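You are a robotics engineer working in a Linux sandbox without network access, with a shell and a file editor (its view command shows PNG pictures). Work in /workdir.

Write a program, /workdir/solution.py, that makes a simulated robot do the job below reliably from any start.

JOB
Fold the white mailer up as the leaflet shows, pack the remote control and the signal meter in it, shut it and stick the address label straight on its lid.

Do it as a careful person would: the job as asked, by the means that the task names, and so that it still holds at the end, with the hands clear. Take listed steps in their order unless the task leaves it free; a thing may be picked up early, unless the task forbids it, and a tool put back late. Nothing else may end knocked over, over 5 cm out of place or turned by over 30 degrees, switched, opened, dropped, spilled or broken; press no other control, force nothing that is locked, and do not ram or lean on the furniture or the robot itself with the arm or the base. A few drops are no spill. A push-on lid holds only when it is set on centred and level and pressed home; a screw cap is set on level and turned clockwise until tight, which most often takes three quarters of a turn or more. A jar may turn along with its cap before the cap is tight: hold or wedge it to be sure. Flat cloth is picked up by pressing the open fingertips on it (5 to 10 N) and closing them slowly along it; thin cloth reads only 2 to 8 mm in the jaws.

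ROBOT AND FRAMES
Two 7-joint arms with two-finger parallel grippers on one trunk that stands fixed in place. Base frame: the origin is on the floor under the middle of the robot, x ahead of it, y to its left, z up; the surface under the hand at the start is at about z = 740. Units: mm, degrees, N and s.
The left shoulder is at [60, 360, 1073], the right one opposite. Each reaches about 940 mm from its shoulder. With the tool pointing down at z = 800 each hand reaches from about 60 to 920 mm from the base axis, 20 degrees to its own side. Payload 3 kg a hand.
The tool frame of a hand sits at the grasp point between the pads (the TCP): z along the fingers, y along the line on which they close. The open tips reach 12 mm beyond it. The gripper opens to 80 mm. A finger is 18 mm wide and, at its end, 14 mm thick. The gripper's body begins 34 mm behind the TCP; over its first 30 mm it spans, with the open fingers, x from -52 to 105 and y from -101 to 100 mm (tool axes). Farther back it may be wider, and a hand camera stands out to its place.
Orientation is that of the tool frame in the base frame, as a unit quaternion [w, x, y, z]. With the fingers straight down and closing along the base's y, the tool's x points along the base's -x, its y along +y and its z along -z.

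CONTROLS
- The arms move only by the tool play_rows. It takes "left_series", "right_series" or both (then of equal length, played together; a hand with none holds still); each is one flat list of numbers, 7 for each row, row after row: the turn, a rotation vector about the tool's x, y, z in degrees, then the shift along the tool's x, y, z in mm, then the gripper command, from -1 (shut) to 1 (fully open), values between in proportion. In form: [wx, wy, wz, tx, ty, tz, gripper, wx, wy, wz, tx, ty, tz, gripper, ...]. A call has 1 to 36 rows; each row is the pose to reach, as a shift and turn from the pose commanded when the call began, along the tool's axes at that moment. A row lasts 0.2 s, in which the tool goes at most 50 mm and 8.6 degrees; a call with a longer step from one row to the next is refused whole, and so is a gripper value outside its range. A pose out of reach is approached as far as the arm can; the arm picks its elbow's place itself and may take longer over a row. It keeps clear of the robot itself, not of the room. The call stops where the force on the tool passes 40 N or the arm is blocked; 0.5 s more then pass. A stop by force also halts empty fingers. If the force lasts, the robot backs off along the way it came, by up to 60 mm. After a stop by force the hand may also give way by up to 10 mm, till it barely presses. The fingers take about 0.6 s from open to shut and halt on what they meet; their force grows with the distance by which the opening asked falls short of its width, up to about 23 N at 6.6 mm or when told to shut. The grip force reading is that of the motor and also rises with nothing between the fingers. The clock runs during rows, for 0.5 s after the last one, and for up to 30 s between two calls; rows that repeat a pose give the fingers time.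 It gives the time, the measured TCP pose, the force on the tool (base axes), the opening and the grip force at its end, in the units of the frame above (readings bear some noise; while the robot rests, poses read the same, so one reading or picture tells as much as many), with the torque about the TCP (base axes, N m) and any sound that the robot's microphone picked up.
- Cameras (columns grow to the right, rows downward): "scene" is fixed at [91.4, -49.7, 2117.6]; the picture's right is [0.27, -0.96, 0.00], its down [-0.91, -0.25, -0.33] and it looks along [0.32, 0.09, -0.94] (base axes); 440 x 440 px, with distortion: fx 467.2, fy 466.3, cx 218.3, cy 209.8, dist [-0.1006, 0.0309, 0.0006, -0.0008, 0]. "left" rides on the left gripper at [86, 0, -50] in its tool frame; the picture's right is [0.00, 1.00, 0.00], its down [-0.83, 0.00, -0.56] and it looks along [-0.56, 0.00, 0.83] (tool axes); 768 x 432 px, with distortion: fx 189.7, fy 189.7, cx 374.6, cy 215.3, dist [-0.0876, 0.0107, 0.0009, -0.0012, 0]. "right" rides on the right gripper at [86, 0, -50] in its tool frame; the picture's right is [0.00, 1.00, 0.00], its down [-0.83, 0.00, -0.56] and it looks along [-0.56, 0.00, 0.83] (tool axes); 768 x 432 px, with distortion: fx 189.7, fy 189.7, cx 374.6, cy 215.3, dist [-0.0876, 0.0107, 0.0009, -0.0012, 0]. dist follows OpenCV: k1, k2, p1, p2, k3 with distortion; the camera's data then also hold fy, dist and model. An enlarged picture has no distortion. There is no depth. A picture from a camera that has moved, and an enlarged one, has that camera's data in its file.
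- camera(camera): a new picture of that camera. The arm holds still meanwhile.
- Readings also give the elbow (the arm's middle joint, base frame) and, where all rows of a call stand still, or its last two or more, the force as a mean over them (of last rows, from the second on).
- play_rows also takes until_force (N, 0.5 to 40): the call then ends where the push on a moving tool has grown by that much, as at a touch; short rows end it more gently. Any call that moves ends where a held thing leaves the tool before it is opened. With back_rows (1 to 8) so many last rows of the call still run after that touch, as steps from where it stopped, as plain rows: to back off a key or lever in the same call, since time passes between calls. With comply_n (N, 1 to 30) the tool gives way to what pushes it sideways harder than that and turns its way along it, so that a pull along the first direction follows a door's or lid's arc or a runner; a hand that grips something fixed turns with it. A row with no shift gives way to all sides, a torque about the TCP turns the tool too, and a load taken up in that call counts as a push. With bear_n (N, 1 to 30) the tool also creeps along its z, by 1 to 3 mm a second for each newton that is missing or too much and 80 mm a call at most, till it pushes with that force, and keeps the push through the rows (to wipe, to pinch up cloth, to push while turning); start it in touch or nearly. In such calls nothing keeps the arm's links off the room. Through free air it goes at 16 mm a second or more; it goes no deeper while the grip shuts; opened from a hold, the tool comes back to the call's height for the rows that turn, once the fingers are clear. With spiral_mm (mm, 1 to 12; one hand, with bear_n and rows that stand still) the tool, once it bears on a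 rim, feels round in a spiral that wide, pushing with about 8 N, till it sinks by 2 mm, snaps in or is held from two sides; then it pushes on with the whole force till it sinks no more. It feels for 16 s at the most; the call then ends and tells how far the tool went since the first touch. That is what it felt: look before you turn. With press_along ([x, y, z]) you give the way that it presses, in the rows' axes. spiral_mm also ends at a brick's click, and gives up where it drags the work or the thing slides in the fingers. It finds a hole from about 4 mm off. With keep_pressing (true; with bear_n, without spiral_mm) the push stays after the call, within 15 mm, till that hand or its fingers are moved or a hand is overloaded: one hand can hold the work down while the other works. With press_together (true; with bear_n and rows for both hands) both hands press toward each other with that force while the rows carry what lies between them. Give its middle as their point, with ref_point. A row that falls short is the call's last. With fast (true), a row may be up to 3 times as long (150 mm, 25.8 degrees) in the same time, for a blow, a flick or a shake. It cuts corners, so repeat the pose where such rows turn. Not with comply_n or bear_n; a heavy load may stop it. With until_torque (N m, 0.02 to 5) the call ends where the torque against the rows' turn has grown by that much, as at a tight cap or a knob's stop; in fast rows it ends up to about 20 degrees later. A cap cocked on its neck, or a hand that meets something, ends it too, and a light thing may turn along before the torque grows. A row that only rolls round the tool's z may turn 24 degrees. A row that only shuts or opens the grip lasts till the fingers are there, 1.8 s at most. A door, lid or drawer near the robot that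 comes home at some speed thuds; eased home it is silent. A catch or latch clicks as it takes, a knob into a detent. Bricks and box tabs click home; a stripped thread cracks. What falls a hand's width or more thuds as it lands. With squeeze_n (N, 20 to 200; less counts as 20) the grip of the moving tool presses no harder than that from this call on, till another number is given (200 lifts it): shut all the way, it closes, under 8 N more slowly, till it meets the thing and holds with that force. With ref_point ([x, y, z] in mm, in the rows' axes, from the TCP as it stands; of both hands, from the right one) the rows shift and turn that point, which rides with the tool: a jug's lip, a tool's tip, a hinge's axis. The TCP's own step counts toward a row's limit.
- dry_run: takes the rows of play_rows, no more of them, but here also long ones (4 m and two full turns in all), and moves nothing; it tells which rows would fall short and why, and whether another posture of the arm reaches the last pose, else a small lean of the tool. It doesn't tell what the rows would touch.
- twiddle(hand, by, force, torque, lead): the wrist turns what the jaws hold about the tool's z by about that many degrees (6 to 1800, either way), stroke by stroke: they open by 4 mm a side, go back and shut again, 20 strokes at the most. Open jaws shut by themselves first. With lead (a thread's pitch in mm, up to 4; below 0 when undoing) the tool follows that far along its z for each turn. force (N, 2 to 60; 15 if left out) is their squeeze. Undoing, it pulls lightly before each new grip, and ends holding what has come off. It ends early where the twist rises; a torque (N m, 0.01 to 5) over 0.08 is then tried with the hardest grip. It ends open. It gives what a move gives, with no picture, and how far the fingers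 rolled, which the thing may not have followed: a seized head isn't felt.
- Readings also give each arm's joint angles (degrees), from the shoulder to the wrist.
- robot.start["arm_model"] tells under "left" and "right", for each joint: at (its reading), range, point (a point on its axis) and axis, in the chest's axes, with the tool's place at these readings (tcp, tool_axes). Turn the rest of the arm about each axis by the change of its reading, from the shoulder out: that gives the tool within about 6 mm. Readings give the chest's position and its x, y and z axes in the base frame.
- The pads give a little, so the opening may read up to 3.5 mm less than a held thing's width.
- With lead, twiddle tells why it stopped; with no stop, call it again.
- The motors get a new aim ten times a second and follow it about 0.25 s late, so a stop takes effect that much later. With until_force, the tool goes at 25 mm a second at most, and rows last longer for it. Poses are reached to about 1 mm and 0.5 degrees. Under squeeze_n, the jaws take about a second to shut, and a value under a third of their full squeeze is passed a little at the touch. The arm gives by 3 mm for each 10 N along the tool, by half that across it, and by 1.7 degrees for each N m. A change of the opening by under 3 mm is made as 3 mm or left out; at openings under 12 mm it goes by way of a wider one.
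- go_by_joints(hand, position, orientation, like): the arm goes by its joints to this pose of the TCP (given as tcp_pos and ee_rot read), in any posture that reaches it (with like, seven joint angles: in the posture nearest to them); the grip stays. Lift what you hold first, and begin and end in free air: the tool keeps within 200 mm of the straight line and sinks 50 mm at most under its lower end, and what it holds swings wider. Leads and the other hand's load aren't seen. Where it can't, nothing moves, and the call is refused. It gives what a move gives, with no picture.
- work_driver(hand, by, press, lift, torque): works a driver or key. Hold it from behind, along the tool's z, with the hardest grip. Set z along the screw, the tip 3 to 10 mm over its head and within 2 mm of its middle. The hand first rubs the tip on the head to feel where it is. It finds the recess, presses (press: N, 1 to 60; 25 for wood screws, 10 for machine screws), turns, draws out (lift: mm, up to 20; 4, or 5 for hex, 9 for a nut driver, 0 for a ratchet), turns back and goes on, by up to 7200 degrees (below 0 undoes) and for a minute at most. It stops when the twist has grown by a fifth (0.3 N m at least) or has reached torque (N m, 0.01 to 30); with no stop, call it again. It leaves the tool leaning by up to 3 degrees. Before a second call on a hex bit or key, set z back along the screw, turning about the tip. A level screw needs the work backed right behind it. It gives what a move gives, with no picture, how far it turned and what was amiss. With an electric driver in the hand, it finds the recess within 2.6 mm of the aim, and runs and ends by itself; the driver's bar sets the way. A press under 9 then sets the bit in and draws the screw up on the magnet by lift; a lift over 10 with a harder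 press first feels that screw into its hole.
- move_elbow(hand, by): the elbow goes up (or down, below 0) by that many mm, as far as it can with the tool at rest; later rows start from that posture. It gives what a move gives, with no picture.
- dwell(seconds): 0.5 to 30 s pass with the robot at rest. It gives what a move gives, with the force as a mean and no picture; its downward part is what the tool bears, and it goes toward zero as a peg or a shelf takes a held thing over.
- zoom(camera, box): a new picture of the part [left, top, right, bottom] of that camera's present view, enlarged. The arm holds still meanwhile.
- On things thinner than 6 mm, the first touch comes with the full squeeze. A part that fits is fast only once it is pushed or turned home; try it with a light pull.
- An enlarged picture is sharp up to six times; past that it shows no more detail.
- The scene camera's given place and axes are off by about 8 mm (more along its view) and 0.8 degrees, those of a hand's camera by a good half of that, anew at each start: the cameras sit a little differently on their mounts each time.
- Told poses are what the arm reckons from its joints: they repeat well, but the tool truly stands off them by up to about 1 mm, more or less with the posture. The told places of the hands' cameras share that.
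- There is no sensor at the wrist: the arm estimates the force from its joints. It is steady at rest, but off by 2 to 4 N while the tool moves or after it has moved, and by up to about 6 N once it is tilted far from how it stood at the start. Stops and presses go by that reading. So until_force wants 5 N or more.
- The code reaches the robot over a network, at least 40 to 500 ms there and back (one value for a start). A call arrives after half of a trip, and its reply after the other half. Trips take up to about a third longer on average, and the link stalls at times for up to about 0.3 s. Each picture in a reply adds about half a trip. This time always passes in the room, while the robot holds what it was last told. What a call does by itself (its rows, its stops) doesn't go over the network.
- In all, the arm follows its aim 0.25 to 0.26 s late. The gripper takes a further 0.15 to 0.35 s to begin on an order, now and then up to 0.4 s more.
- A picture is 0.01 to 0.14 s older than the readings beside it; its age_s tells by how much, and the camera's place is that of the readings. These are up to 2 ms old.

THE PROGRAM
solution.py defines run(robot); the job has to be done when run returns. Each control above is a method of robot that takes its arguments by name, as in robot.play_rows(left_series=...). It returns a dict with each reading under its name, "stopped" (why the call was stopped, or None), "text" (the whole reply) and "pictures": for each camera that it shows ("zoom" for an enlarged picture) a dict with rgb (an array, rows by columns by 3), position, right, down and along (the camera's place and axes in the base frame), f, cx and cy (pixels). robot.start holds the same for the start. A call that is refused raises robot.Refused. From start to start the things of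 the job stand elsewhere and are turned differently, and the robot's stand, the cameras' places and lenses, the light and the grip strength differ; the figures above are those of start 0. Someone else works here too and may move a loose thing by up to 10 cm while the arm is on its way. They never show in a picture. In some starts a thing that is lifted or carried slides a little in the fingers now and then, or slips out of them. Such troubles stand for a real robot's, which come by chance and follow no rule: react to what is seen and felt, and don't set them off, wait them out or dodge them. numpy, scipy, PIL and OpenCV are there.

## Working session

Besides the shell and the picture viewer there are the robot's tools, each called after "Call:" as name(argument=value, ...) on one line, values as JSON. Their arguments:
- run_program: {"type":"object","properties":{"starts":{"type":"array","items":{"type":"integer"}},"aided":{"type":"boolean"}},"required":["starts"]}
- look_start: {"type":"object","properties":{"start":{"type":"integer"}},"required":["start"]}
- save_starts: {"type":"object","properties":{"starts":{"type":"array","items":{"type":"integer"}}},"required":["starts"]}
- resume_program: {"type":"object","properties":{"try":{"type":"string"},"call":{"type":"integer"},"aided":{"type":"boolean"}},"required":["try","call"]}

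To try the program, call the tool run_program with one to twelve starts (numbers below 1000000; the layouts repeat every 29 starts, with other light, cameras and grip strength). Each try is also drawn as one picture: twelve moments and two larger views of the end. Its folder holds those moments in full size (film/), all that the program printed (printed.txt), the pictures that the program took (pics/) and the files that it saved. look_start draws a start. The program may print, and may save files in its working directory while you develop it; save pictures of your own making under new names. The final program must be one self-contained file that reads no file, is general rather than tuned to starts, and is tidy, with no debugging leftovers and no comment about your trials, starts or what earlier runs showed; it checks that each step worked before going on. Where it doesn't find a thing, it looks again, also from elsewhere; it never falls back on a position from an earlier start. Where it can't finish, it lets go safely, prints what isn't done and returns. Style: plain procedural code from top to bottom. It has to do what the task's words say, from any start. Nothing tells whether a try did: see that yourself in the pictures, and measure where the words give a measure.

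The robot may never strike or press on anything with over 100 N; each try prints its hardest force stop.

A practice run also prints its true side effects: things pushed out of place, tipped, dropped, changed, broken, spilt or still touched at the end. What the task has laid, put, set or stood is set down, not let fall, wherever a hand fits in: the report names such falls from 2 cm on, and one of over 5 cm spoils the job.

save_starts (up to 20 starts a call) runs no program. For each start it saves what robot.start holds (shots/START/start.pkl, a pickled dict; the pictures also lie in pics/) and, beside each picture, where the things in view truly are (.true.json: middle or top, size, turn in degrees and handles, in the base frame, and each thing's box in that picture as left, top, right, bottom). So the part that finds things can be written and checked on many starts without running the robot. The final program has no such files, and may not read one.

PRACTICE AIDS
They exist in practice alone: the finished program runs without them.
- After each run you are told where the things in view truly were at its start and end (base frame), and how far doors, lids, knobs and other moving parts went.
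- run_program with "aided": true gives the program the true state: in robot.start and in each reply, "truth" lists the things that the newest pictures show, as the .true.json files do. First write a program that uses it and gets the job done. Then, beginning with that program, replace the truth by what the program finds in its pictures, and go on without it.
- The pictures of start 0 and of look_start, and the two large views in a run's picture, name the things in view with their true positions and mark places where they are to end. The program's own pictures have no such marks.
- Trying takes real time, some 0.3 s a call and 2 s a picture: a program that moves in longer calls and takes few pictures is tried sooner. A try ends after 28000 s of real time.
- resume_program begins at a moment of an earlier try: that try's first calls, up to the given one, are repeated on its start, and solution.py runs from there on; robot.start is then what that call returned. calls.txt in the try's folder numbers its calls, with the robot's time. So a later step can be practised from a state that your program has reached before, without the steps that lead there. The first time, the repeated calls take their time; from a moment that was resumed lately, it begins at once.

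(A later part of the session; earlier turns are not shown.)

Call:
run_program(starts=[7,24,27,18,59,64,71,73,86,78], aided=true)

```text
start 7: the program ran to its end; ended at 1343 s after 670 calls; force stops 1, the hardest at 40 N; side effects: none; picture: runs/104_start7/film.png
truly, at the start (base frame, mm): white mailer middle [606.0, 4.0, 741.0], turned 62.0 degrees; remote control middle [725.0, 408.0, 748.0], turned 68.0 degrees; white mailer inside top [603.0, 5.0, 743.0], turned 62.0 degrees; signal meter middle [492.0, 307.0, 748.0], turned 11.0 degrees; address label middle [501.0, -385.0, 815.0], turned -76.0 degrees; white mailer left wall top middle [533.0, -137.0, 741.0], turned to -0.0 degrees (shut 90.0, open 0.0); white mailer left inner wall middle [518.0, -165.0, 741.0], turned to -0.0 degrees (shut 90.0, open 0.0); white mailer left outer wall middle [548.0, -108.0, 741.0], turned to -0.0 degrees (shut 90.0, open 0.0); white mailer left back ear middle [482.0, -61.0, 741.0], turned to 0.0 degrees (shut 90.0, open 0.0); white mailer left front ear middle [623.0, -135.0, 741.0], turned to -0.0 degrees (shut 90.0, open 0.0); white mailer right lid wing middle [513.0, 172.0, 741.0], turned to 0.0 degrees (shut 90.0, open 0.0); white mailer left lid wing middle [415.0, -16.0, 741.0], turned to 0.0 degrees (shut 90.0, open 0.0); white mailer right back ear middle [589.0, 142.0, 741.0], turned to 0.0 degrees (shut 90.0, open 0.0); white mailer back wall middle [534.0, 41.0, 741.0], turned to -0.0 degrees (shut 90.0, open 0.0); white mailer front wall middle [678.0, -34.0, 741.0], turned to 0.0 degrees (shut 90.0, open 0.0); white mailer tuck flap middle [397.0, 113.0, 741.0], turned to -0.0 degrees (shut 90.0, open 0.0)
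truly, at the end (base frame, mm): white mailer inside top [463.0, 18.0, 743.0], turned 0.0 degrees; signal meter middle [466.0, 19.0, 767.0], turned 180.0 degrees; address label middle [486.0, 12.0, 800.0], turned -1.0 degrees; white mailer lid middle [463.0, 14.0, 798.0], turned to 91.5 degrees (shut 90.0, open 0.0); white mailer back wall middle [463.0, 65.0, 771.0], turned to 91.1 degrees (shut 90.0, open 0.0); white mailer front wall middle [463.0, -38.0, 771.0], turned to 89.3 degrees (shut 90.0, open 0.0); white mailer right wall top middle [556.0, 14.0, 800.0], turned to 91.6 degrees (shut 90.0, open 0.0); white mailer tuck flap middle [463.0, -35.0, 770.0], turned to 88.1 degrees (shut 90.0, open 0.0); white mailer right front ear middle [556.0, -15.0, 770.0], turned to 89.4 degrees (shut 90.0, open 0.0); white mailer right lid wing middle [548.0, 15.0, 777.0], turned to 89.9 degrees (shut 90.0, open 0.0); white mailer right inner wall middle [552.0, 14.0, 772.0], turned to 87.7 degrees (shut 90.0, open 0.0); white mailer right outer wall middle [559.0, 14.0, 771.0], turned to 89.5 degrees (shut 90.0, open 0.0); white mailer left wall top middle [370.0, 14.0, 800.0], turned to 93.7 degrees (shut 90.0, open 0.0); white mailer left front ear middle [370.0, -16.0, 770.0], turned to 89.4 degrees (shut 90.0, open 0.0); white mailer left lid wing middle [378.0, 15.0, 777.0], turned to 89.2 degrees (shut 90.0, open 0.0); white mailer left inner wall middle [374.0, 14.0, 771.0], turned to 85.6 degrees (shut 90.0, open 0.0)
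truly, parts that move: white mailer left wall top turns from 90 (shut) to 0 (open) degrees: -0 at the start, -0.4 to 98.4 on the way, 93.7 at the end; white mailer left inner wall turns from 90 (shut) to 0 (open) degrees: -0 at the start, -0 to 110.9 on the way, 85.6 at the end; white mailer left outer wall turns from 90 (shut) to 0 (open) degrees: -0 at the start, -0.6 to 90.4 on the way, 89.5 at the end; white mailer left back ear turns from 90 (shut) to 0 (open) degrees: 0 at the start, -33.5 to 148.3 on the way, 89.5 at the end; white mailer left front ear turns from 90 (shut) to 0 (open) degrees: -0 at the start, -34.7 to 144.6 on the way, 89.4 at the end; white mailer right lid wing turns from 90 (shut) to 0 (open) degrees: 0 at the start, 0 to 152.1 on the way, 89.9 at the end; white mailer left lid wing turns from 90 (shut) to 0 (open) degrees: 0 at the start, 0 to 151.1 on the way, 89.2 at the end; white mailer right back ear turns from 90 (shut) to 0 (open) degrees: 0 at the start, -33.5 to 148.2 on the way, 89.5 at the end
Trouble: the side wall did not roll over the ears
The mailer is folded, packed, shut and labelled.
step 14 calls 670 t 1342.2

start 24: the program ran to its end; ended at 1080 s after 549 calls; force stops 0; side effects: none; picture: runs/104_start24/film.png
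truly, at the start (base frame, mm): white mailer middle [572.0, 155.0, 741.0], turned 136.0 degrees; remote control middle [555.0, 496.0, 748.0], turned 103.0 degrees; white mailer inside top [569.0, 152.0, 743.0], turned 136.0 degrees; signal meter middle [739.0, 428.0, 748.0], turned -125.0 degrees; address label middle [533.0, -291.0, 815.0], turned -53.0 degrees; white mailer tuck flap middle [406.0, -14.0, 741.0], turned to -0.0 degrees (shut 90.0, open 0.0); white mailer lid middle [459.0, 40.0, 741.0], turned to -0.0 degrees (shut 90.0, open 0.0); white mailer left lid wing middle [535.0, -34.0, 741.0], turned to 0.0 degrees (shut 90.0, open 0.0); white mailer right lid wing middle [383.0, 115.0, 741.0], turned to 0.0 degrees (shut 90.0, open 0.0); white mailer back wall middle [515.0, 97.0, 741.0], turned to -0.0 degrees (shut 90.0, open 0.0); white mailer right front ear middle [545.0, 292.0, 741.0], turned to -0.0 degrees (shut 90.0, open 0.0); white mailer right inner wall middle [436.0, 288.0, 741.0], turned to -0.0 degrees (shut 90.0, open 0.0); white mailer right wall top middle [459.0, 266.0, 741.0], turned to -0.0 degrees (shut 90.0, open 0.0); white mailer left back ear middle [598.0, 18.0, 741.0], turned to 0.0 degrees (shut 90.0, open 0.0); white mailer right outer wall middle [482.0, 243.0, 741.0], turned to -0.0 degrees (shut 90.0, open 0.0); white mailer right back ear middle [434.0, 179.0, 741.0], turned to 0.0 degrees (shut 90.0, open 0.0)
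truly, at the end (base frame, mm): white mailer inside top [467.0, 107.0, 743.0], turned -1.0 degrees; signal meter middle [468.0, 107.0, 767.0], turned 0.0 degrees; address label middle [488.0, 104.0, 800.0], turned -1.0 degrees; white mailer lid middle [467.0, 104.0, 798.0], turned to 91.5 degrees (shut 90.0, open 0.0); white mailer back wall middle [467.0, 154.0, 771.0], turned to 91.2 degrees (shut 90.0, open 0.0); white mailer front wall middle [466.0, 52.0, 771.0], turned to 89.3 degrees (shut 90.0, open 0.0); white mailer right wall top middle [559.0, 102.0, 800.0], turned to 91.4 degrees (shut 90.0, open 0.0); white mailer tuck flap middle [466.0, 55.0, 770.0], turned to 88.1 degrees (shut 90.0, open 0.0); white mailer right lid wing middle [551.0, 104.0, 777.0], turned to 90.2 degrees (shut 90.0, open 0.0); white mailer right inner wall middle [556.0, 102.0, 772.0], turned to 87.9 degrees (shut 90.0, open 0.0); white mailer left wall top middle [374.0, 105.0, 800.0], turned to 93.9 degrees (shut 90.0, open 0.0); white mailer right outer wall middle [563.0, 102.0, 771.0], turned to 89.5 degrees (shut 90.0, open 0.0); white mailer left lid wing middle [382.0, 106.0, 777.0], turned to 89.7 degrees (shut 90.0, open 0.0); white mailer left front ear middle [374.0, 75.0, 770.0], turned to 89.4 degrees (shut 90.0, open 0.0); white mailer left inner wall middle [378.0, 104.0, 771.0], turned to 85.3 degrees (shut 90.0, open 0.0); white mailer left outer wall middle [371.0, 105.0, 771.0], turned to 89.6 degrees (shut 90.0, open 0.0)
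truly, parts that move: white mailer tuck flap turns from 90 (shut) to 0 (open) degrees: -0 at the start, -0 to 114 on the way, 88.1 at the end; white mailer lid turns from 90 (shut) to 0 (open) degrees: -0 at the start, -140 to 91.5 on the way, 91.5 at the end; white mailer left lid wing turns from 90 (shut) to 0 (open) degrees: 0 at the start, 0 to 152.6 on the way, 89.7 at the end; white mailer right lid wing turns from 90 (shut) to 0 (open) degrees: 0 at the start, 0 to 152.6 on the way, 90.2 at the end; white mailer back wall turns from 90 (shut) to 0 (open) degrees: -0 at the start, -0 to 151.4 on the way, 91.2 at the end; white mailer right front ear turns from 90 (shut) to 0 (open) degrees: -0 at the start, -29.6 to 143.7 on the way, 89.4 at the end; white mailer right inner wall turns from 90 (shut) to 0 (open) degrees: -0 at the start, -0 to 111.3 on the way, 87.9 at the end; white mailer right wall top turns from 90 (shut) to 0 (open) degrees: -0 at the start, -0.4 to 91.6 on the way, 91.4 at the end
The mailer is folded, packed, shut and labelled.
step 14 calls 549 t 1079.1

start 27: the program ran to its end; ended at 1171 s after 585 calls; force stops 2, the hardest at 40 N; side effects: none; picture: runs/104_start27/film.png
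truly, at the start (base frame, mm): white mailer middle [530.0, 48.0, 741.0], turned 120.0 degrees; remote control middle [557.0, 291.0, 748.0], turned 170.0 degrees; white mailer inside top [526.0, 46.0, 743.0], turned 120.0 degrees; signal meter middle [607.0, 410.0, 748.0], turned -75.0 degrees; address label middle [679.0, -301.0, 815.0], turned -77.0 degrees; label feeder middle [719.0, -292.0, 777.0], turned -77.0 degrees; white mailer left inner wall middle [625.0, -116.0, 741.0], turned to -0.0 degrees (shut 90.0, open 0.0); white mailer left wall top middle [609.0, -89.0, 741.0], turned to -0.0 degrees (shut 90.0, open 0.0); white mailer left outer wall middle [593.0, -60.0, 741.0], turned to -0.0 degrees (shut 90.0, open 0.0); white mailer left back ear middle [518.0, -91.0, 741.0], turned to 0.0 degrees (shut 90.0, open 0.0); white mailer left front ear middle [656.0, -11.0, 741.0], turned to -0.0 degrees (shut 90.0, open 0.0); white mailer right front ear middle [541.0, 188.0, 741.0], turned to -0.0 degrees (shut 90.0, open 0.0); white mailer right inner wall middle [434.0, 213.0, 741.0], turned to -0.0 degrees (shut 90.0, open 0.0); leaflet middle [863.0, 22.0, 873.0], turned -88.0 degrees; white mailer right wall top middle [450.0, 185.0, 741.0], turned to -0.0 degrees (shut 90.0, open 0.0); white mailer left lid wing middle [444.0, -124.0, 741.0], turned to 0.0 degrees (shut 90.0, open 0.0)
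truly, at the end (base frame, mm): signal meter middle [447.0, 20.0, 767.0], turned -1.0 degrees; address label middle [469.0, 14.0, 800.0], turned 0.0 degrees; white mailer lid middle [446.0, 15.0, 798.0], turned to 91.5 degrees (shut 90.0, open 0.0); white mailer back wall middle [446.0, 65.0, 771.0], turned to 91.1 degrees (shut 90.0, open 0.0); white mailer right wall top middle [538.0, 15.0, 800.0], turned to 92.6 degrees (shut 90.0, open 0.0); white mailer front wall middle [446.0, -38.0, 771.0], turned to 89.3 degrees (shut 90.0, open 0.0); white mailer tuck flap middle [446.0, -35.0, 770.0], turned to 88.1 degrees (shut 90.0, open 0.0); white mailer right lid wing middle [530.0, 16.0, 777.0], turned to 89.3 degrees (shut 90.0, open 0.0); white mailer right inner wall middle [535.0, 15.0, 772.0], turned to 86.7 degrees (shut 90.0, open 0.0); white mailer right outer wall middle [542.0, 15.0, 771.0], turned to 89.5 degrees (shut 90.0, open 0.0); white mailer left wall top middle [353.0, 14.0, 800.0], turned to 93.9 degrees (shut 90.0, open 0.0); white mailer left front ear middle [353.0, -15.0, 770.0], turned to 89.4 degrees (shut 90.0, open 0.0); white mailer left lid wing middle [361.0, 15.0, 777.0], turned to 89.8 degrees (shut 90.0, open 0.0); white mailer left inner wall middle [357.0, 14.0, 771.0], turned to 85.4 degrees (shut 90.0, open 0.0); white mailer left outer wall middle [350.0, 14.0, 771.0], turned to 89.6 degrees (shut 90.0, open 0.0); label feeder middle [719.0, -292.0, 777.0], turned -77.0 degrees
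truly, parts that move: white mailer left inner wall turns from 90 (shut) to 0 (open) degrees: -0 at the start, -0 to 109.6 on the way, 85.4 at the end; white mailer left wall top turns from 90 (shut) to 0 (open) degrees: -0 at the start, -0.4 to 98.3 on the way, 93.9 at the end; white mailer left outer wall turns from 90 (shut) to 0 (open) degrees: -0 at the start, -0 to 90.4 on the way, 89.6 at the end; white mailer left back ear turns from 90 (shut) to 0 (open) degrees: 0 at the start, -49.7 to 147.6 on the way, 89.5 at the end; white mailer left front ear turns from 90 (shut) to 0 (open) degrees: -0 at the start, -31.5 to 143.8 on the way, 89.4 at the end; white mailer right front ear turns from 90 (shut) to 0 (open) degrees: -0 at the start, -31.5 to 144 on the way, 89.4 at the end; white mailer right inner wall turns from 90 (shut) to 0 (open) degrees: -0 at the start, -0 to 110.8 on the way, 86.7 at the end; white mailer right wall top turns from 90 (shut) to 0 (open) degrees: -0 at the start, -0.4 to 92.9 on the way, 92.6 at the end
Trouble: a move was stopped: stopped in row 17 (left hand): the force on the tool passed its limit at 40 N (the readings are from after the stop); the commanded pose is now the measured one
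Trouble: a move was stopped: stopped in row 1 (left hand): the force on the tool passed its limit at 40 N (the readings are from after the stop); the commanded pose is now the measured one
The mailer is folded, packed, shut and labelled.
step 14 calls 585 t 1170.4

start 18: the program ran to its end; ended at 1175 s after 512 calls; force stops 3, the hardest at 40 N; side effects: none; picture: runs/104_start18/film.png
truly, at the start (base frame, mm): white mailer middle [377.0, 101.0, 741.0], turned -94.0 degrees; remote control middle [432.0, 408.0, 748.0], turned 112.0 degrees; white mailer inside top [381.0, 100.0, 743.0], turned -94.0 degrees; signal meter middle [566.0, 459.0, 748.0], turned 159.0 degrees; address label middle [545.0, -353.0, 815.0], turned -91.0 degrees; white mailer right lid wing middle [531.0, -15.0, 741.0], turned to 0.0 degrees (shut 90.0, open 0.0); white mailer lid middle [538.0, 90.0, 741.0], turned to -0.0 degrees (shut 90.0, open 0.0); white mailer tuck flap middle [613.0, 86.0, 741.0], turned to -0.0 degrees (shut 90.0, open 0.0); white mailer right back ear middle [450.0, -19.0, 741.0], turned to 0.0 degrees (shut 90.0, open 0.0); white mailer back wall middle [458.0, 95.0, 741.0], turned to -0.0 degrees (shut 90.0, open 0.0); leaflet middle [789.0, 89.0, 873.0], turned -84.0 degrees; white mailer right outer wall middle [370.0, -25.0, 741.0], turned to -0.0 degrees (shut 90.0, open 0.0); white mailer left inner wall middle [389.0, 290.0, 741.0], turned to -0.0 degrees (shut 90.0, open 0.0); white mailer right wall top middle [367.0, -57.0, 741.0], turned to -0.0 degrees (shut 90.0, open 0.0); white mailer left lid wing middle [544.0, 196.0, 741.0], turned to 0.0 degrees (shut 90.0, open 0.0); white mailer right inner wall middle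 [365.0, -89.0, 741.0], turned to -0.0 degrees (shut 90.0, open 0.0)
truly, at the end (base frame, mm): white mailer middle [447.0, 13.0, 741.0], turned 0.0 degrees; white mailer inside top [447.0, 17.0, 743.0], turned 0.0 degrees; signal meter middle [446.0, 14.0, 767.0], turned -180.0 degrees; address label middle [469.0, 12.0, 800.0], turned -1.0 degrees; white mailer lid middle [447.0, 14.0, 798.0], turned to 91.5 degrees (shut 90.0, open 0.0); white mailer back wall middle [447.0, 64.0, 771.0], turned to 91.1 degrees (shut 90.0, open 0.0); white mailer right wall top middle [540.0, 13.0, 800.0], turned to 92.6 degrees (shut 90.0, open 0.0); white mailer front wall middle [447.0, -38.0, 771.0], turned to 89.3 degrees (shut 90.0, open 0.0); white mailer tuck flap middle [447.0, -35.0, 770.0], turned to 88.1 degrees (shut 90.0, open 0.0); white mailer right back ear middle [540.0, 41.0, 769.0], turned to 89.5 degrees (shut 90.0, open 0.0); white mailer right lid wing middle [532.0, 14.0, 777.0], turned to 90.0 degrees (shut 90.0, open 0.0); white mailer right inner wall middle [536.0, 13.0, 772.0], turned to 86.7 degrees (shut 90.0, open 0.0); white mailer left wall top middle [354.0, 14.0, 800.0], turned to 93.6 degrees (shut 90.0, open 0.0); white mailer right outer wall middle [543.0, 13.0, 771.0], turned to 89.5 degrees (shut 90.0, open 0.0); white mailer left lid wing middle [363.0, 15.0, 777.0], turned to 90.6 degrees (shut 90.0, open 0.0); white mailer left front ear middle [354.0, -15.0, 770.0], turned to 89.4 degrees (shut 90.0, open 0.0)
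truly, parts that move: white mailer right lid wing turns from 90 (shut) to 0 (open) degrees: 0 at the start, 0 to 151.6 on the way, 90 at the end; white mailer lid turns from 90 (shut) to 0 (open) degrees: -0 at the start, -140 to 91.5 on the way, 91.5 at the end; white mailer tuck flap turns from 90 (shut) to 0 (open) degrees: -0 at the start, -0 to 114.1 on the way, 88.1 at the end; white mailer right back ear turns from 90 (shut) to 0 (open) degrees: 0 at the start, -48.5 to 147.7 on the way, 89.5 at the end; white mailer back wall turns from 90 (shut) to 0 (open) degrees: -0 at the start, -0 to 151.9 on the way, 91.1 at the end; white mailer right outer wall turns from 90 (shut) to 0 (open) degrees: -0 at the start, -0 to 90.5 on the way, 89.5 at the end; white mailer left inner wall turns from 90 (shut) to 0 (open) degrees: -0 at the start, -0 to 109.9 on the way, 85.7 at the end; white mailer right wall top turns from 90 (shut) to 0 (open) degrees: -0 at the start, -0.4 to 92.8 on the way, 92.6 at the end
Trouble: a move was stopped: stopped in row 2 (left hand): the force on the tool passed its limit at 40 N (the readings are from after the stop); the commanded pose is now the measured one
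The mailer is folded, packed, shut and labelled.
step 14 calls 512 t 1172.9

start 59: the program ran to its end; ended at 1182 s after 581 calls; force stops 1, the hardest at 48 N; side effects: none; picture: runs/104_start59/film.png
truly, at the start (base frame, mm): white mailer middle [376.0, -50.0, 741.0], turned -88.0 degrees; remote control middle [443.0, 286.0, 748.0], turned -112.0 degrees; white mailer inside top [380.0, -50.0, 743.0], turned -88.0 degrees; signal meter middle [667.0, 296.0, 748.0], turned -174.0 degrees; address label middle [560.0, -399.0, 815.0], turned -82.0 degrees; white mailer right lid wing middle [540.0, -151.0, 741.0], turned to 0.0 degrees (shut 90.0, open 0.0); label feeder middle [601.0, -393.0, 777.0], turned -82.0 degrees; white mailer right back ear middle [459.0, -162.0, 741.0], turned to 0.0 degrees (shut 90.0, open 0.0); leaflet middle [790.0, -65.0, 873.0], turned -85.0 degrees; white mailer left lid wing middle [534.0, 61.0, 741.0], turned to 0.0 degrees (shut 90.0, open 0.0); white mailer left back ear middle [453.0, 67.0, 741.0], turned to 0.0 degrees (shut 90.0, open 0.0); white mailer lid middle [537.0, -45.0, 741.0], turned to -0.0 degrees (shut 90.0, open 0.0); white mailer tuck flap middle [612.0, -43.0, 741.0], turned to -0.0 degrees (shut 90.0, open 0.0); white mailer left inner wall middle [371.0, 141.0, 741.0], turned to -0.0 degrees (shut 90.0, open 0.0); white mailer right wall top middle [380.0, -208.0, 741.0], turned to -0.0 degrees (shut 90.0, open 0.0); white mailer right inner wall middle [381.0, -240.0, 741.0], turned to -0.0 degrees (shut 90.0, open 0.0)
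truly, at the end (base frame, mm): signal meter middle [449.0, 7.0, 767.0], turned -1.0 degrees; address label middle [468.0, 4.0, 800.0], turned 0.0 degrees; white mailer lid middle [446.0, 5.0, 798.0], turned to 91.5 degrees (shut 90.0, open 0.0); white mailer back wall middle [446.0, 56.0, 771.0], turned to 91.1 degrees (shut 90.0, open 0.0); white mailer front wall middle [446.0, -47.0, 771.0], turned to 89.3 degrees (shut 90.0, open 0.0); white mailer right wall top middle [538.0, 5.0, 800.0], turned to 92.1 degrees (shut 90.0, open 0.0); white mailer tuck flap middle [446.0, -44.0, 770.0], turned to 88.1 degrees (shut 90.0, open 0.0); white mailer right lid wing middle [530.0, 6.0, 777.0], turned to 89.9 degrees (shut 90.0, open 0.0); white mailer right inner wall middle [535.0, 5.0, 772.0], turned to 87.2 degrees (shut 90.0, open 0.0); white mailer left wall top middle [353.0, 5.0, 800.0], turned to 93.5 degrees (shut 90.0, open 0.0); white mailer right outer wall middle [542.0, 5.0, 771.0], turned to 89.5 degrees (shut 90.0, open 0.0); white mailer left front ear middle [353.0, -24.0, 770.0], turned to 89.4 degrees (shut 90.0, open 0.0); white mailer left lid wing middle [361.0, 6.0, 777.0], turned to 90.1 degrees (shut 90.0, open 0.0); white mailer left inner wall middle [357.0, 5.0, 771.0], turned to 85.8 degrees (shut 90.0, open 0.0); white mailer left outer wall middle [350.0, 5.0, 771.0], turned to 89.5 degrees (shut 90.0, open 0.0); leaflet middle [790.0, -65.0, 873.0], turned -85.0 degrees
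truly, parts that move: white mailer right lid wing turns from 90 (shut) to 0 (open) degrees: 0 at the start, 0 to 152.5 on the way, 89.9 at the end; white mailer right back ear turns from 90 (shut) to 0 (open) degrees: 0 at the start, -49.4 to 147.6 on the way, 89.5 at the end; white mailer left lid wing turns from 90 (shut) to 0 (open) degrees: 0 at the start, 0 to 152.4 on the way, 90.1 at the end; white mailer left back ear turns from 90 (shut) to 0 (open) degrees: 0 at the start, -52.2 to 147.4 on the way, 89.5 at the end; white mailer lid turns from 90 (shut) to 0 (open) degrees: -0 at the start, -140 to 91.5 on the way, 91.5 at the end; white mailer tuck flap turns from 90 (shut) to 0 (open) degrees: -0 at the start, -0 to 114.2 on the way, 88.1 at the end; white mailer left inner wall turns from 90 (shut) to 0 (open) degrees: -0 at the start, -0 to 110.1 on the way, 85.8 at the end; white mailer right wall top turns from 90 (shut) to 0 (open) degrees: -0 at the start, -0.4 to 92.2 on the way, 92.1 at the end
Trouble: a flap slipped off the finger
The mailer is folded, packed, shut and labelled.
step 14 calls 581 t 1180.5

start 64: the program ran to its end; ended at 1234 s after 551 calls; force stops 0; side effects: none; picture: runs/104_start64/film.png
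truly, at the start (base frame, mm): white mailer middle [563.0, 106.0, 741.0], turned 57.0 degrees; remote control middle [353.0, 369.0, 748.0], turned 37.0 degrees; white mailer inside top [560.0, 108.0, 743.0], turned 57.0 degrees; signal meter middle [561.0, 432.0, 748.0], turned -84.0 degrees; address label middle [608.0, -239.0, 815.0], turned -93.0 degrees; white mailer right lid wing middle [486.0, 282.0, 741.0], turned to 0.0 degrees (shut 90.0, open 0.0); white mailer left inner wall middle [460.0, -54.0, 741.0], turned to 0.0 degrees (shut 90.0, open 0.0); white mailer left wall top middle [477.0, -27.0, 741.0], turned to 0.0 degrees (shut 90.0, open 0.0); white mailer left outer wall middle [495.0, 0.0, 741.0], turned to 0.0 degrees (shut 90.0, open 0.0); white mailer right back ear middle [559.0, 246.0, 741.0], turned to 0.0 degrees (shut 90.0, open 0.0); white mailer left back ear middle [434.0, 53.0, 741.0], turned to 0.0 degrees (shut 90.0, open 0.0); white mailer left front ear middle [568.0, -34.0, 741.0], turned to -0.0 degrees (shut 90.0, open 0.0); white mailer left lid wing middle [371.0, 104.0, 741.0], turned to 0.0 degrees (shut 90.0, open 0.0); white mailer right inner wall middle [667.0, 266.0, 741.0], turned to 0.0 degrees (shut 90.0, open 0.0); white mailer tuck flap middle [365.0, 234.0, 741.0], turned to -0.0 degrees (shut 90.0, open 0.0); white mailer right wall top middle [649.0, 239.0, 741.0], turned to 0.0 degrees (shut 90.0, open 0.0)
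truly, at the end (base frame, mm): signal meter middle [440.0, 27.0, 767.0], turned 1.0 degrees; address label middle [460.0, 20.0, 800.0], turned 0.0 degrees; white mailer lid middle [438.0, 21.0, 798.0], turned to 91.5 degrees (shut 90.0, open 0.0); white mailer back wall middle [438.0, 71.0, 771.0], turned to 91.1 degrees (shut 90.0, open 0.0); white mailer right wall top middle [531.0, 21.0, 800.0], turned to 92.1 degrees (shut 90.0, open 0.0); white mailer front wall middle [439.0, -31.0, 771.0], turned to 89.3 degrees (shut 90.0, open 0.0); white mailer tuck flap middle [438.0, -28.0, 770.0], turned to 88.1 degrees (shut 90.0, open 0.0); white mailer right lid wing middle [523.0, 22.0, 777.0], turned to 90.2 degrees (shut 90.0, open 0.0); white mailer right inner wall middle [527.0, 21.0, 772.0], turned to 87.2 degrees (shut 90.0, open 0.0); white mailer right outer wall middle [534.0, 21.0, 771.0], turned to 89.5 degrees (shut 90.0, open 0.0); white mailer left wall top middle [346.0, 20.0, 800.0], turned to 93.9 degrees (shut 90.0, open 0.0); white mailer left front ear middle [346.0, -9.0, 770.0], turned to 89.4 degrees (shut 90.0, open 0.0); white mailer left lid wing middle [354.0, 22.0, 777.0], turned to 89.9 degrees (shut 90.0, open 0.0); white mailer left inner wall middle [349.0, 20.0, 771.0], turned to 85.4 degrees (shut 90.0, open 0.0); white mailer left outer wall middle [342.0, 20.0, 771.0], turned to 89.6 degrees (shut 90.0, open 0.0); label feeder middle [649.0, -242.0, 777.0], turned -93.0 degrees
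truly, parts that move: white mailer right lid wing turns from 90 (shut) to 0 (open) degrees: 0 at the start, 0 to 152.2 on the way, 90.2 at the end; white mailer left inner wall turns from 90 (shut) to 0 (open) degrees: 0 at the start, 0 to 110 on the way, 85.4 at the end; white mailer left wall top turns from 90 (shut) to 0 (open) degrees: 0 at the start, -0.4 to 98.3 on the way, 93.9 at the end; white mailer left outer wall turns from 90 (shut) to 0 (open) degrees: 0 at the start, -0.1 to 90.4 on the way, 89.6 at the end; white mailer right back ear turns from 90 (shut) to 0 (open) degrees: 0 at the start, -42.1 to 147.6 on the way, 89.5 at the end; white mailer left back ear turns from 90 (shut) to 0 (open) degrees: 0 at the start, -42.1 to 147.8 on the way, 89.5 at the end; white mailer left front ear turns from 90 (shut) to 0 (open) degrees: -0 at the start, -39 to 144.2 on the way, 89.4 at the end; white mailer left lid wing turns from 90 (shut) to 0 (open) degrees: 0 at the start, 0 to 152.7 on the way, 89.9 at the end
The mailer is folded, packed, shut and labelled.
step 14 calls 551 t 1232.5

start 71: the program ran to its end; ended at 1290 s after 632 calls; force stops 2, the hardest at 52 N; side effects: none; picture: runs/104_start71/film.png
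truly, at the start (base frame, mm): white mailer middle [557.0, 57.0, 741.0], turned 117.0 degrees; remote control middle [345.0, 275.0, 748.0], turned -38.0 degrees; white mailer inside top [553.0, 56.0, 743.0], turned 117.0 degrees; signal meter middle [477.0, 367.0, 748.0], turned 39.0 degrees; address label middle [378.0, -200.0, 815.0], turned -105.0 degrees; white mailer right inner wall middle [471.0, 227.0, 741.0], turned to -0.0 degrees (shut 90.0, open 0.0); white mailer lid middle [413.0, -15.0, 741.0], turned to -0.0 degrees (shut 90.0, open 0.0); white mailer right wall top middle [485.0, 199.0, 741.0], turned to -0.0 degrees (shut 90.0, open 0.0); white mailer tuck flap middle [346.0, -49.0, 741.0], turned to -0.0 degrees (shut 90.0, open 0.0); label feeder middle [417.0, -210.0, 777.0], turned -105.0 degrees; white mailer left lid wing middle [461.0, -110.0, 741.0], turned to 0.0 degrees (shut 90.0, open 0.0); white mailer right front ear middle [576.0, 196.0, 741.0], turned to -0.0 degrees (shut 90.0, open 0.0); white mailer back wall middle [484.0, 21.0, 741.0], turned to -0.0 degrees (shut 90.0, open 0.0); white mailer right outer wall middle [500.0, 169.0, 741.0], turned to -0.0 degrees (shut 90.0, open 0.0); white mailer right lid wing middle [366.0, 79.0, 741.0], turned to 0.0 degrees (shut 90.0, open 0.0); white mailer left back ear middle [538.0, -81.0, 741.0], turned to 0.0 degrees (shut 90.0, open 0.0)
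truly, at the end (base frame, mm): white mailer middle [561.0, 134.0, 741.0], turned -91.0 degrees; remote control middle [362.0, 440.0, 748.0], turned 6.0 degrees; white mailer inside top [565.0, 134.0, 743.0], turned -91.0 degrees; signal meter middle [538.0, 439.0, 748.0], turned 39.0 degrees; address label middle [378.0, -200.0, 815.0], turned -105.0 degrees; white mailer right lid wing middle [671.0, 48.0, 821.0], turned to 90.2 degrees (shut 90.0, open 0.0); white mailer left lid wing middle [673.0, 218.0, 821.0], turned to 88.8 degrees (shut 90.0, open 0.0); white mailer tuck flap middle [733.0, 132.0, 824.0], turned to 65.1 degrees (shut 90.0, open 0.0); white mailer lid middle [672.0, 133.0, 800.0], turned to -80.9 degrees (shut 90.0, open 0.0); white mailer right inner wall middle [560.0, 29.0, 803.0], turned to 71.5 degrees (shut 90.0, open 0.0); white mailer right wall top middle [560.0, 2.0, 791.0], turned to 39.0 degrees (shut 90.0, open 0.0); white mailer right back ear middle [594.0, 40.0, 773.0], turned to 86.4 degrees (shut 90.0, open 0.0); leaflet middle [832.0, 71.0, 873.0], turned -90.0 degrees; white mailer back wall middle [617.0, 133.0, 771.0], turned to 81.0 degrees (shut 90.0, open 0.0); white mailer left back ear middle [596.0, 227.0, 773.0], turned to 88.0 degrees (shut 90.0, open 0.0); white mailer right outer wall middle [560.0, 20.0, 765.0], turned to 51.5 degrees (shut 90.0, open 0.0)
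truly, parts that move: white mailer right inner wall turns from 90 (shut) to 0 (open) degrees: -0 at the start, -0 to 121.8 on the way, 71.5 at the end; white mailer lid turns from 90 (shut) to 0 (open) degrees: -0 at the start, -140 to -0 on the way, -80.9 at the end; white mailer right wall top turns from 90 (shut) to 0 (open) degrees: -0 at the start, -0.4 to 70 on the way, 39 at the end; white mailer tuck flap turns from 90 (shut) to 0 (open) degrees: -0 at the start, -0 to 112.5 on the way, 65.1 at the end; white mailer left lid wing turns from 90 (shut) to 0 (open) degrees: 0 at the start, 0 to 152.1 on the way, 88.8 at the end; white mailer right front ear turns from 90 (shut) to 0 (open) degrees: -0 at the start, -32.7 to 143.7 on the way, 85.5 at the end; white mailer back wall turns from 90 (shut) to 0 (open) degrees: -0 at the start, -0 to 150.8 on the way, 81 at the end; white mailer right outer wall turns from 90 (shut) to 0 (open) degrees: -0 at the start, -0.5 to 90.5 on the way, 51.5 at the end
Trouble: a move was stopped: stopped in row 17 (left hand): the force on the tool passed its limit at 52 N (the readings are from after the stop); the commanded pose is now the measured one
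Trouble: a move was stopped: stopped in row 2 (left hand): the force on the tool passed its limit at 40 N (the readings are from after the stop); the commanded pose is now the measured one
Trouble: a move was stopped: stopped in row 7 (right hand): the arm was blocked; the commanded pose is now the measured one
Trouble: a move was stopped: stopped in row 1 (left hand): the arm was blocked (hand on something outside); the commanded pose is now the measured one
Trouble: rolling a side wall failed
Not done: folding the mailer, packing it, shutting it, labelling it
step 7 calls 632 t 1289.6

start 73: the program ran to its end; ended at 1424 s after 635 calls; force stops 1, the hardest at 40 N; side effects: none; picture: runs/104_start73/film.png
truly, at the start (base frame, mm): white mailer middle [451.0, 2.0, 741.0], turned 169.0 degrees; remote control middle [366.0, 236.0, 748.0], turned 131.0 degrees; white mailer inside top [451.0, -2.0, 743.0], turned 169.0 degrees; signal meter middle [552.0, 160.0, 748.0], turned -10.0 degrees; address label middle [441.0, -396.0, 815.0], turned -114.0 degrees; label feeder middle [479.0, -413.0, 777.0], turned -114.0 degrees; white mailer left lid wing middle [526.0, -175.0, 741.0], turned to 0.0 degrees (shut 90.0, open 0.0); white mailer tuck flap middle [408.0, -230.0, 741.0], turned to -0.0 degrees (shut 90.0, open 0.0); white mailer lid middle [422.0, -156.0, 741.0], turned to -0.0 degrees (shut 90.0, open 0.0); white mailer left back ear middle [550.0, -97.0, 741.0], turned to 0.0 degrees (shut 90.0, open 0.0); white mailer front wall middle [466.0, 81.0, 741.0], turned to 0.0 degrees (shut 90.0, open 0.0); white mailer back wall middle [436.0, -78.0, 741.0], turned to -0.0 degrees (shut 90.0, open 0.0); white mailer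 left front ear middle [579.0, 59.0, 741.0], turned to -0.0 degrees (shut 90.0, open 0.0); white mailer left wall top middle [607.0, -27.0, 741.0], turned to -0.0 degrees (shut 90.0, open 0.0); white mailer left inner wall middle [638.0, -33.0, 741.0], turned to -0.0 degrees (shut 90.0, open 0.0); white mailer left outer wall middle [575.0, -21.0, 741.0], turned to -0.0 degrees (shut 90.0, open 0.0)
truly, at the end (base frame, mm): white mailer middle [449.0, 51.0, 741.0], turned -180.0 degrees; signal meter middle [448.0, 47.0, 767.0], turned 180.0 degrees; address label middle [426.0, 51.0, 800.0], turned -180.0 degrees; white mailer lid middle [449.0, 50.0, 798.0], turned to 91.5 degrees (shut 90.0, open 0.0); white mailer back wall middle [449.0, 0.0, 771.0], turned to 91.1 degrees (shut 90.0, open 0.0); white mailer left wall top middle [541.0, 51.0, 800.0], turned to 93.8 degrees (shut 90.0, open 0.0); white mailer front wall middle [449.0, 103.0, 771.0], turned to 89.3 degrees (shut 90.0, open 0.0); white mailer tuck flap middle [449.0, 100.0, 770.0], turned to 88.1 degrees (shut 90.0, open 0.0); white mailer left lid wing middle [533.0, 50.0, 777.0], turned to 89.6 degrees (shut 90.0, open 0.0); white mailer left inner wall middle [538.0, 51.0, 771.0], turned to 85.5 degrees (shut 90.0, open 0.0); white mailer right wall top middle [356.0, 50.0, 800.0], turned to 90.6 degrees (shut 90.0, open 0.0); white mailer left outer wall middle [545.0, 51.0, 771.0], turned to 89.5 degrees (shut 90.0, open 0.0); white mailer right lid wing middle [364.0, 49.0, 777.0], turned to 89.7 degrees (shut 90.0, open 0.0); white mailer right inner wall middle [360.0, 50.0, 772.0], turned to 88.7 degrees (shut 90.0, open 0.0); white mailer right outer wall middle [353.0, 50.0, 771.0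], turned to 89.5 degrees (shut 90.0, open 0.0); label feeder middle [479.0, -413.0, 777.0], turned -114.0 degrees
truly, parts that move: white mailer left lid wing turns from 90 (shut) to 0 (open) degrees: 0 at the start, 0 to 151.4 on the way, 89.6 at the end; white mailer tuck flap turns from 90 (shut) to 0 (open) degrees: -0 at the start, -0 to 116 on the way, 88.1 at the end; white mailer lid turns from 90 (shut) to 0 (open) degrees: -0 at the start, -140 to 91.5 on the way, 91.5 at the end; white mailer left back ear turns from 90 (shut) to 0 (open) degrees: 0 at the start, -44.8 to 148.1 on the way, 89.5 at the end; white mailer front wall turns from 90 (shut) to 0 (open) degrees: 0 at the start, 0 to 152 on the way, 89.3 at the end; white mailer back wall turns from 90 (shut) to 0 (open) degrees: -0 at the start, -0 to 151 on the way, 91.1 at the end; white mailer left front ear turns from 90 (shut) to 0 (open) degrees: -0 at the start, -41.5 to 143.3 on the way, 89.4 at the end; white mailer left wall top turns from 90 (shut) to 0 (open) degrees: -0 at the start, -0.4 to 98.2 on the way, 93.8 at the end
Trouble: a flap slipped off the finger
Trouble: a move was stopped: stopped in row 8 (left hand): the force on the tool passed its limit at 40 N (the readings are from after the stop); the commanded pose is now the measured one
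The mailer is folded, packed, shut and labelled.
step 14 calls 635 t 1422.1

start 86: the program ran to its end; ended at 1034 s after 583 calls; force stops 1, the hardest at 40 N; side effects: none; picture: runs/104_start86/film.png
truly, at the start (base frame, mm): white mailer middle [527.0, 98.0, 741.0], turned 108.0 degrees; remote control middle [541.0, 389.0, 748.0], turned -55.0 degrees; white mailer inside top [524.0, 97.0, 743.0], turned 108.0 degrees; signal meter middle [719.0, 380.0, 748.0], turned 51.0 degrees; address label middle [716.0, -306.0, 815.0], turned -106.0 degrees; white mailer left inner wall middle [587.0, -83.0, 741.0], turned to -0.0 degrees (shut 90.0, open 0.0); white mailer left wall top middle [577.0, -52.0, 741.0], turned to -0.0 degrees (shut 90.0, open 0.0); white mailer left outer wall middle [567.0, -21.0, 741.0], turned to -0.0 degrees (shut 90.0, open 0.0); white mailer left back ear middle [488.0, -36.0, 741.0], turned to 0.0 degrees (shut 90.0, open 0.0); white mailer left lid wing middle [408.0, -53.0, 741.0], turned to 0.0 degrees (shut 90.0, open 0.0); white mailer left front ear middle [639.0, 14.0, 741.0], turned to -0.0 degrees (shut 90.0, open 0.0); white mailer right inner wall middle [468.0, 279.0, 741.0], turned to 0.0 degrees (shut 90.0, open 0.0); white mailer right wall top middle [478.0, 248.0, 741.0], turned to -0.0 degrees (shut 90.0, open 0.0); white mailer right outer wall middle [488.0, 217.0, 741.0], turned to -0.0 degrees (shut 90.0, open 0.0); white mailer right front ear middle [567.0, 232.0, 741.0], turned to -0.0 degrees (shut 90.0, open 0.0); white mailer back wall middle [450.0, 73.0, 741.0], turned to -0.0 degrees (shut 90.0, open 0.0)
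truly, at the end (base frame, mm): white mailer middle [429.0, 47.0, 741.0], turned -92.0 degrees; remote control middle [432.0, 49.0, 751.0], turned -91.0 degrees; white mailer inside top [433.0, 47.0, 743.0], turned -92.0 degrees; signal meter middle [556.0, 178.0, 748.0], turned 77.0 degrees; address label middle [716.0, -306.0, 815.0], turned -106.0 degrees; white mailer right lid wing middle [525.0, -40.0, 830.0], turned to 89.7 degrees (shut 90.0, open 0.0); white mailer left lid wing middle [529.0, 129.0, 830.0], turned to 89.6 degrees (shut 90.0, open 0.0); white mailer tuck flap middle [586.0, 42.0, 843.0], turned to 64.4 degrees (shut 90.0, open 0.0); white mailer left wall top middle [432.0, 140.0, 800.0], turned to 93.6 degrees (shut 90.0, open 0.0); white mailer right wall top middle [427.0, -46.0, 800.0], turned to 90.7 degrees (shut 90.0, open 0.0); white mailer lid middle [531.0, 44.0, 809.0], turned to -79.2 degrees (shut 90.0, open 0.0); white mailer left back ear middle [461.0, 139.0, 770.0], turned to 89.4 degrees (shut 90.0, open 0.0); white mailer right back ear middle [456.0, -47.0, 770.0], turned to 89.4 degrees (shut 90.0, open 0.0); white mailer left outer wall middle [432.0, 143.0, 771.0], turned to 89.5 degrees (shut 90.0, open 0.0); white mailer left inner wall middle [432.0, 136.0, 771.0], turned to 85.7 degrees (shut 90.0, open 0.0); white mailer right outer wall middle [427.0, -49.0, 771.0], turned to 89.5 degrees (shut 90.0, open 0.0)
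truly, parts that move: white mailer left inner wall turns from 90 (shut) to 0 (open) degrees: -0 at the start, -0 to 106.4 on the way, 85.7 at the end; white mailer left wall top turns from 90 (shut) to 0 (open) degrees: -0 at the start, -0.4 to 98.3 on the way, 93.6 at the end; white mailer left outer wall turns from 90 (shut) to 0 (open) degrees: -0 at the start, -0.3 to 90.4 on the way, 89.5 at the end; white mailer left back ear turns from 90 (shut) to 0 (open) degrees: 0 at the start, -46.2 to 147.8 on the way, 89.4 at the end; white mailer left lid wing turns from 90 (shut) to 0 (open) degrees: 0 at the start, 0 to 151.7 on the way, 89.6 at the end; white mailer left front ear turns from 90 (shut) to 0 (open) degrees: -0 at the start, -31.5 to 143.7 on the way, 89.4 at the end; white mailer right inner wall turns from 90 (shut) to 0 (open) degrees: 0 at the start, 0 to 111.6 on the way, 88.6 at the end; white mailer right wall top turns from 90 (shut) to 0 (open) degrees: -0 at the start, -0.4 to 90.7 on the way, 90.7 at the end
Trouble: a move was stopped: stopped in row 12 (right hand): the force on the tool passed its limit at 40 N (the readings are from after the stop); the commanded pose is now the measured one
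Trouble: the meter slipped out of the fingers
Trouble: the meter does not lie still
Trouble: the meter does not lie still
Trouble: the meter does not lie still
Trouble: packing the meter failed
Not done: packing it, shutting it, labelling it
step 10 calls 583 t 1033.1

start 78: the program ran to its end; ended at 1409 s after 629 calls; force stops 1, the hardest at 40 N; side effects: none; picture: runs/104_start78/film.png
truly, at the start (base frame, mm): white mailer middle [468.0, 93.0, 741.0], turned 58.0 degrees; remote control middle [536.0, 320.0, 748.0], turned -159.0 degrees; white mailer inside top [464.0, 95.0, 743.0], turned 58.0 degrees; signal meter middle [608.0, 451.0, 748.0], turned 25.0 degrees; address label middle [558.0, -246.0, 815.0], turned -54.0 degrees; white mailer left front ear middle [473.0, -47.0, 741.0], turned to -0.0 degrees (shut 90.0, open 0.0); white mailer right lid wing middle [389.0, 269.0, 741.0], turned to 0.0 degrees (shut 90.0, open 0.0); white mailer right back ear middle [462.0, 233.0, 741.0], turned to 0.0 degrees (shut 90.0, open 0.0); white mailer left outer wall middle [400.0, -13.0, 741.0], turned to -0.0 degrees (shut 90.0, open 0.0); white mailer left wall top middle [383.0, -40.0, 741.0], turned to -0.0 degrees (shut 90.0, open 0.0); white mailer front wall middle [536.0, 50.0, 741.0], turned to 0.0 degrees (shut 90.0, open 0.0); white mailer left inner wall middle [366.0, -67.0, 741.0], turned to -0.0 degrees (shut 90.0, open 0.0); white mailer right inner wall middle [570.0, 254.0, 741.0], turned to -0.0 degrees (shut 90.0, open 0.0); white mailer right wall top middle [553.0, 227.0, 741.0], turned to -0.0 degrees (shut 90.0, open 0.0); white mailer right outer wall middle [535.0, 199.0, 741.0], turned to -0.0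 degrees (shut 90.0, open 0.0); label feeder middle [591.0, -222.0, 777.0], turned -54.0 degrees
truly, at the end (base frame, mm): signal meter middle [424.0, 104.0, 767.0], turned 180.0 degrees; address label middle [448.0, 98.0, 800.0], turned -1.0 degrees; white mailer lid middle [425.0, 100.0, 798.0], turned to 91.5 degrees (shut 90.0, open 0.0); white mailer back wall middle [426.0, 150.0, 771.0], turned to 91.1 degrees (shut 90.0, open 0.0); white mailer front wall middle [425.0, 48.0, 771.0], turned to 89.3 degrees (shut 90.0, open 0.0); white mailer right wall top middle [518.0, 98.0, 800.0], turned to 93.4 degrees (shut 90.0, open 0.0); white mailer tuck flap middle [425.0, 51.0, 770.0], turned to 88.0 degrees (shut 90.0, open 0.0); white mailer right lid wing middle [510.0, 99.0, 777.0], turned to 89.0 degrees (shut 90.0, open 0.0); white mailer left wall top middle [333.0, 101.0, 800.0], turned to 93.8 degrees (shut 90.0, open 0.0); white mailer right inner wall middle [514.0, 98.0, 771.0], turned to 85.9 degrees (shut 90.0, open 0.0); white mailer right outer wall middle [521.0, 98.0, 771.0], turned to 89.5 degrees (shut 90.0, open 0.0); white mailer left lid wing middle [341.0, 102.0, 777.0], turned to 90.0 degrees (shut 90.0, open 0.0); white mailer left front ear middle [332.0, 72.0, 770.0], turned to 89.4 degrees (shut 90.0, open 0.0); white mailer left inner wall middle [337.0, 101.0, 771.0], turned to 85.5 degrees (shut 90.0, open 0.0); white mailer left outer wall middle [329.0, 101.0, 771.0], turned to 89.5 degrees (shut 90.0, open 0.0); label feeder middle [562.0, -235.0, 777.0], turned -30.0 degrees
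truly, parts that move: white mailer left front ear turns from 90 (shut) to 0 (open) degrees: -0 at the start, -33.6 to 143.6 on the way, 89.4 at the end; white mailer right lid wing turns from 90 (shut) to 0 (open) degrees: 0 at the start, 0 to 149.8 on the way, 89 at the end; white mailer right back ear turns from 90 (shut) to 0 (open) degrees: 0 at the start, -47.6 to 148 on the way, 89.5 at the end; white mailer left outer wall turns from 90 (shut) to 0 (open) degrees: -0 at the start, -0 to 90.4 on the way, 89.5 at the end; white mailer left wall top turns from 90 (shut) to 0 (open) degrees: -0 at the start, -0.4 to 98.3 on the way, 93.8 at the end; white mailer front wall turns from 90 (shut) to 0 (open) degrees: 0 at the start, 0 to 150 on the way, 89.3 at the end; white mailer left inner wall turns from 90 (shut) to 0 (open) degrees: -0 at the start, -0 to 110.8 on the way, 85.5 at the end; white mailer right inner wall turns from 90 (shut) to 0 (open) degrees: -0 at the start, -0 to 111 on the way, 85.9 at the end
Trouble: a move was stopped: stopped in row 7 (right hand): the force on the tool passed its limit at 40 N (the readings are from after the stop); the commanded pose is now the measured one
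The mailer is folded, packed, shut and labelled.
step 14 calls 629 t 1406.7
```

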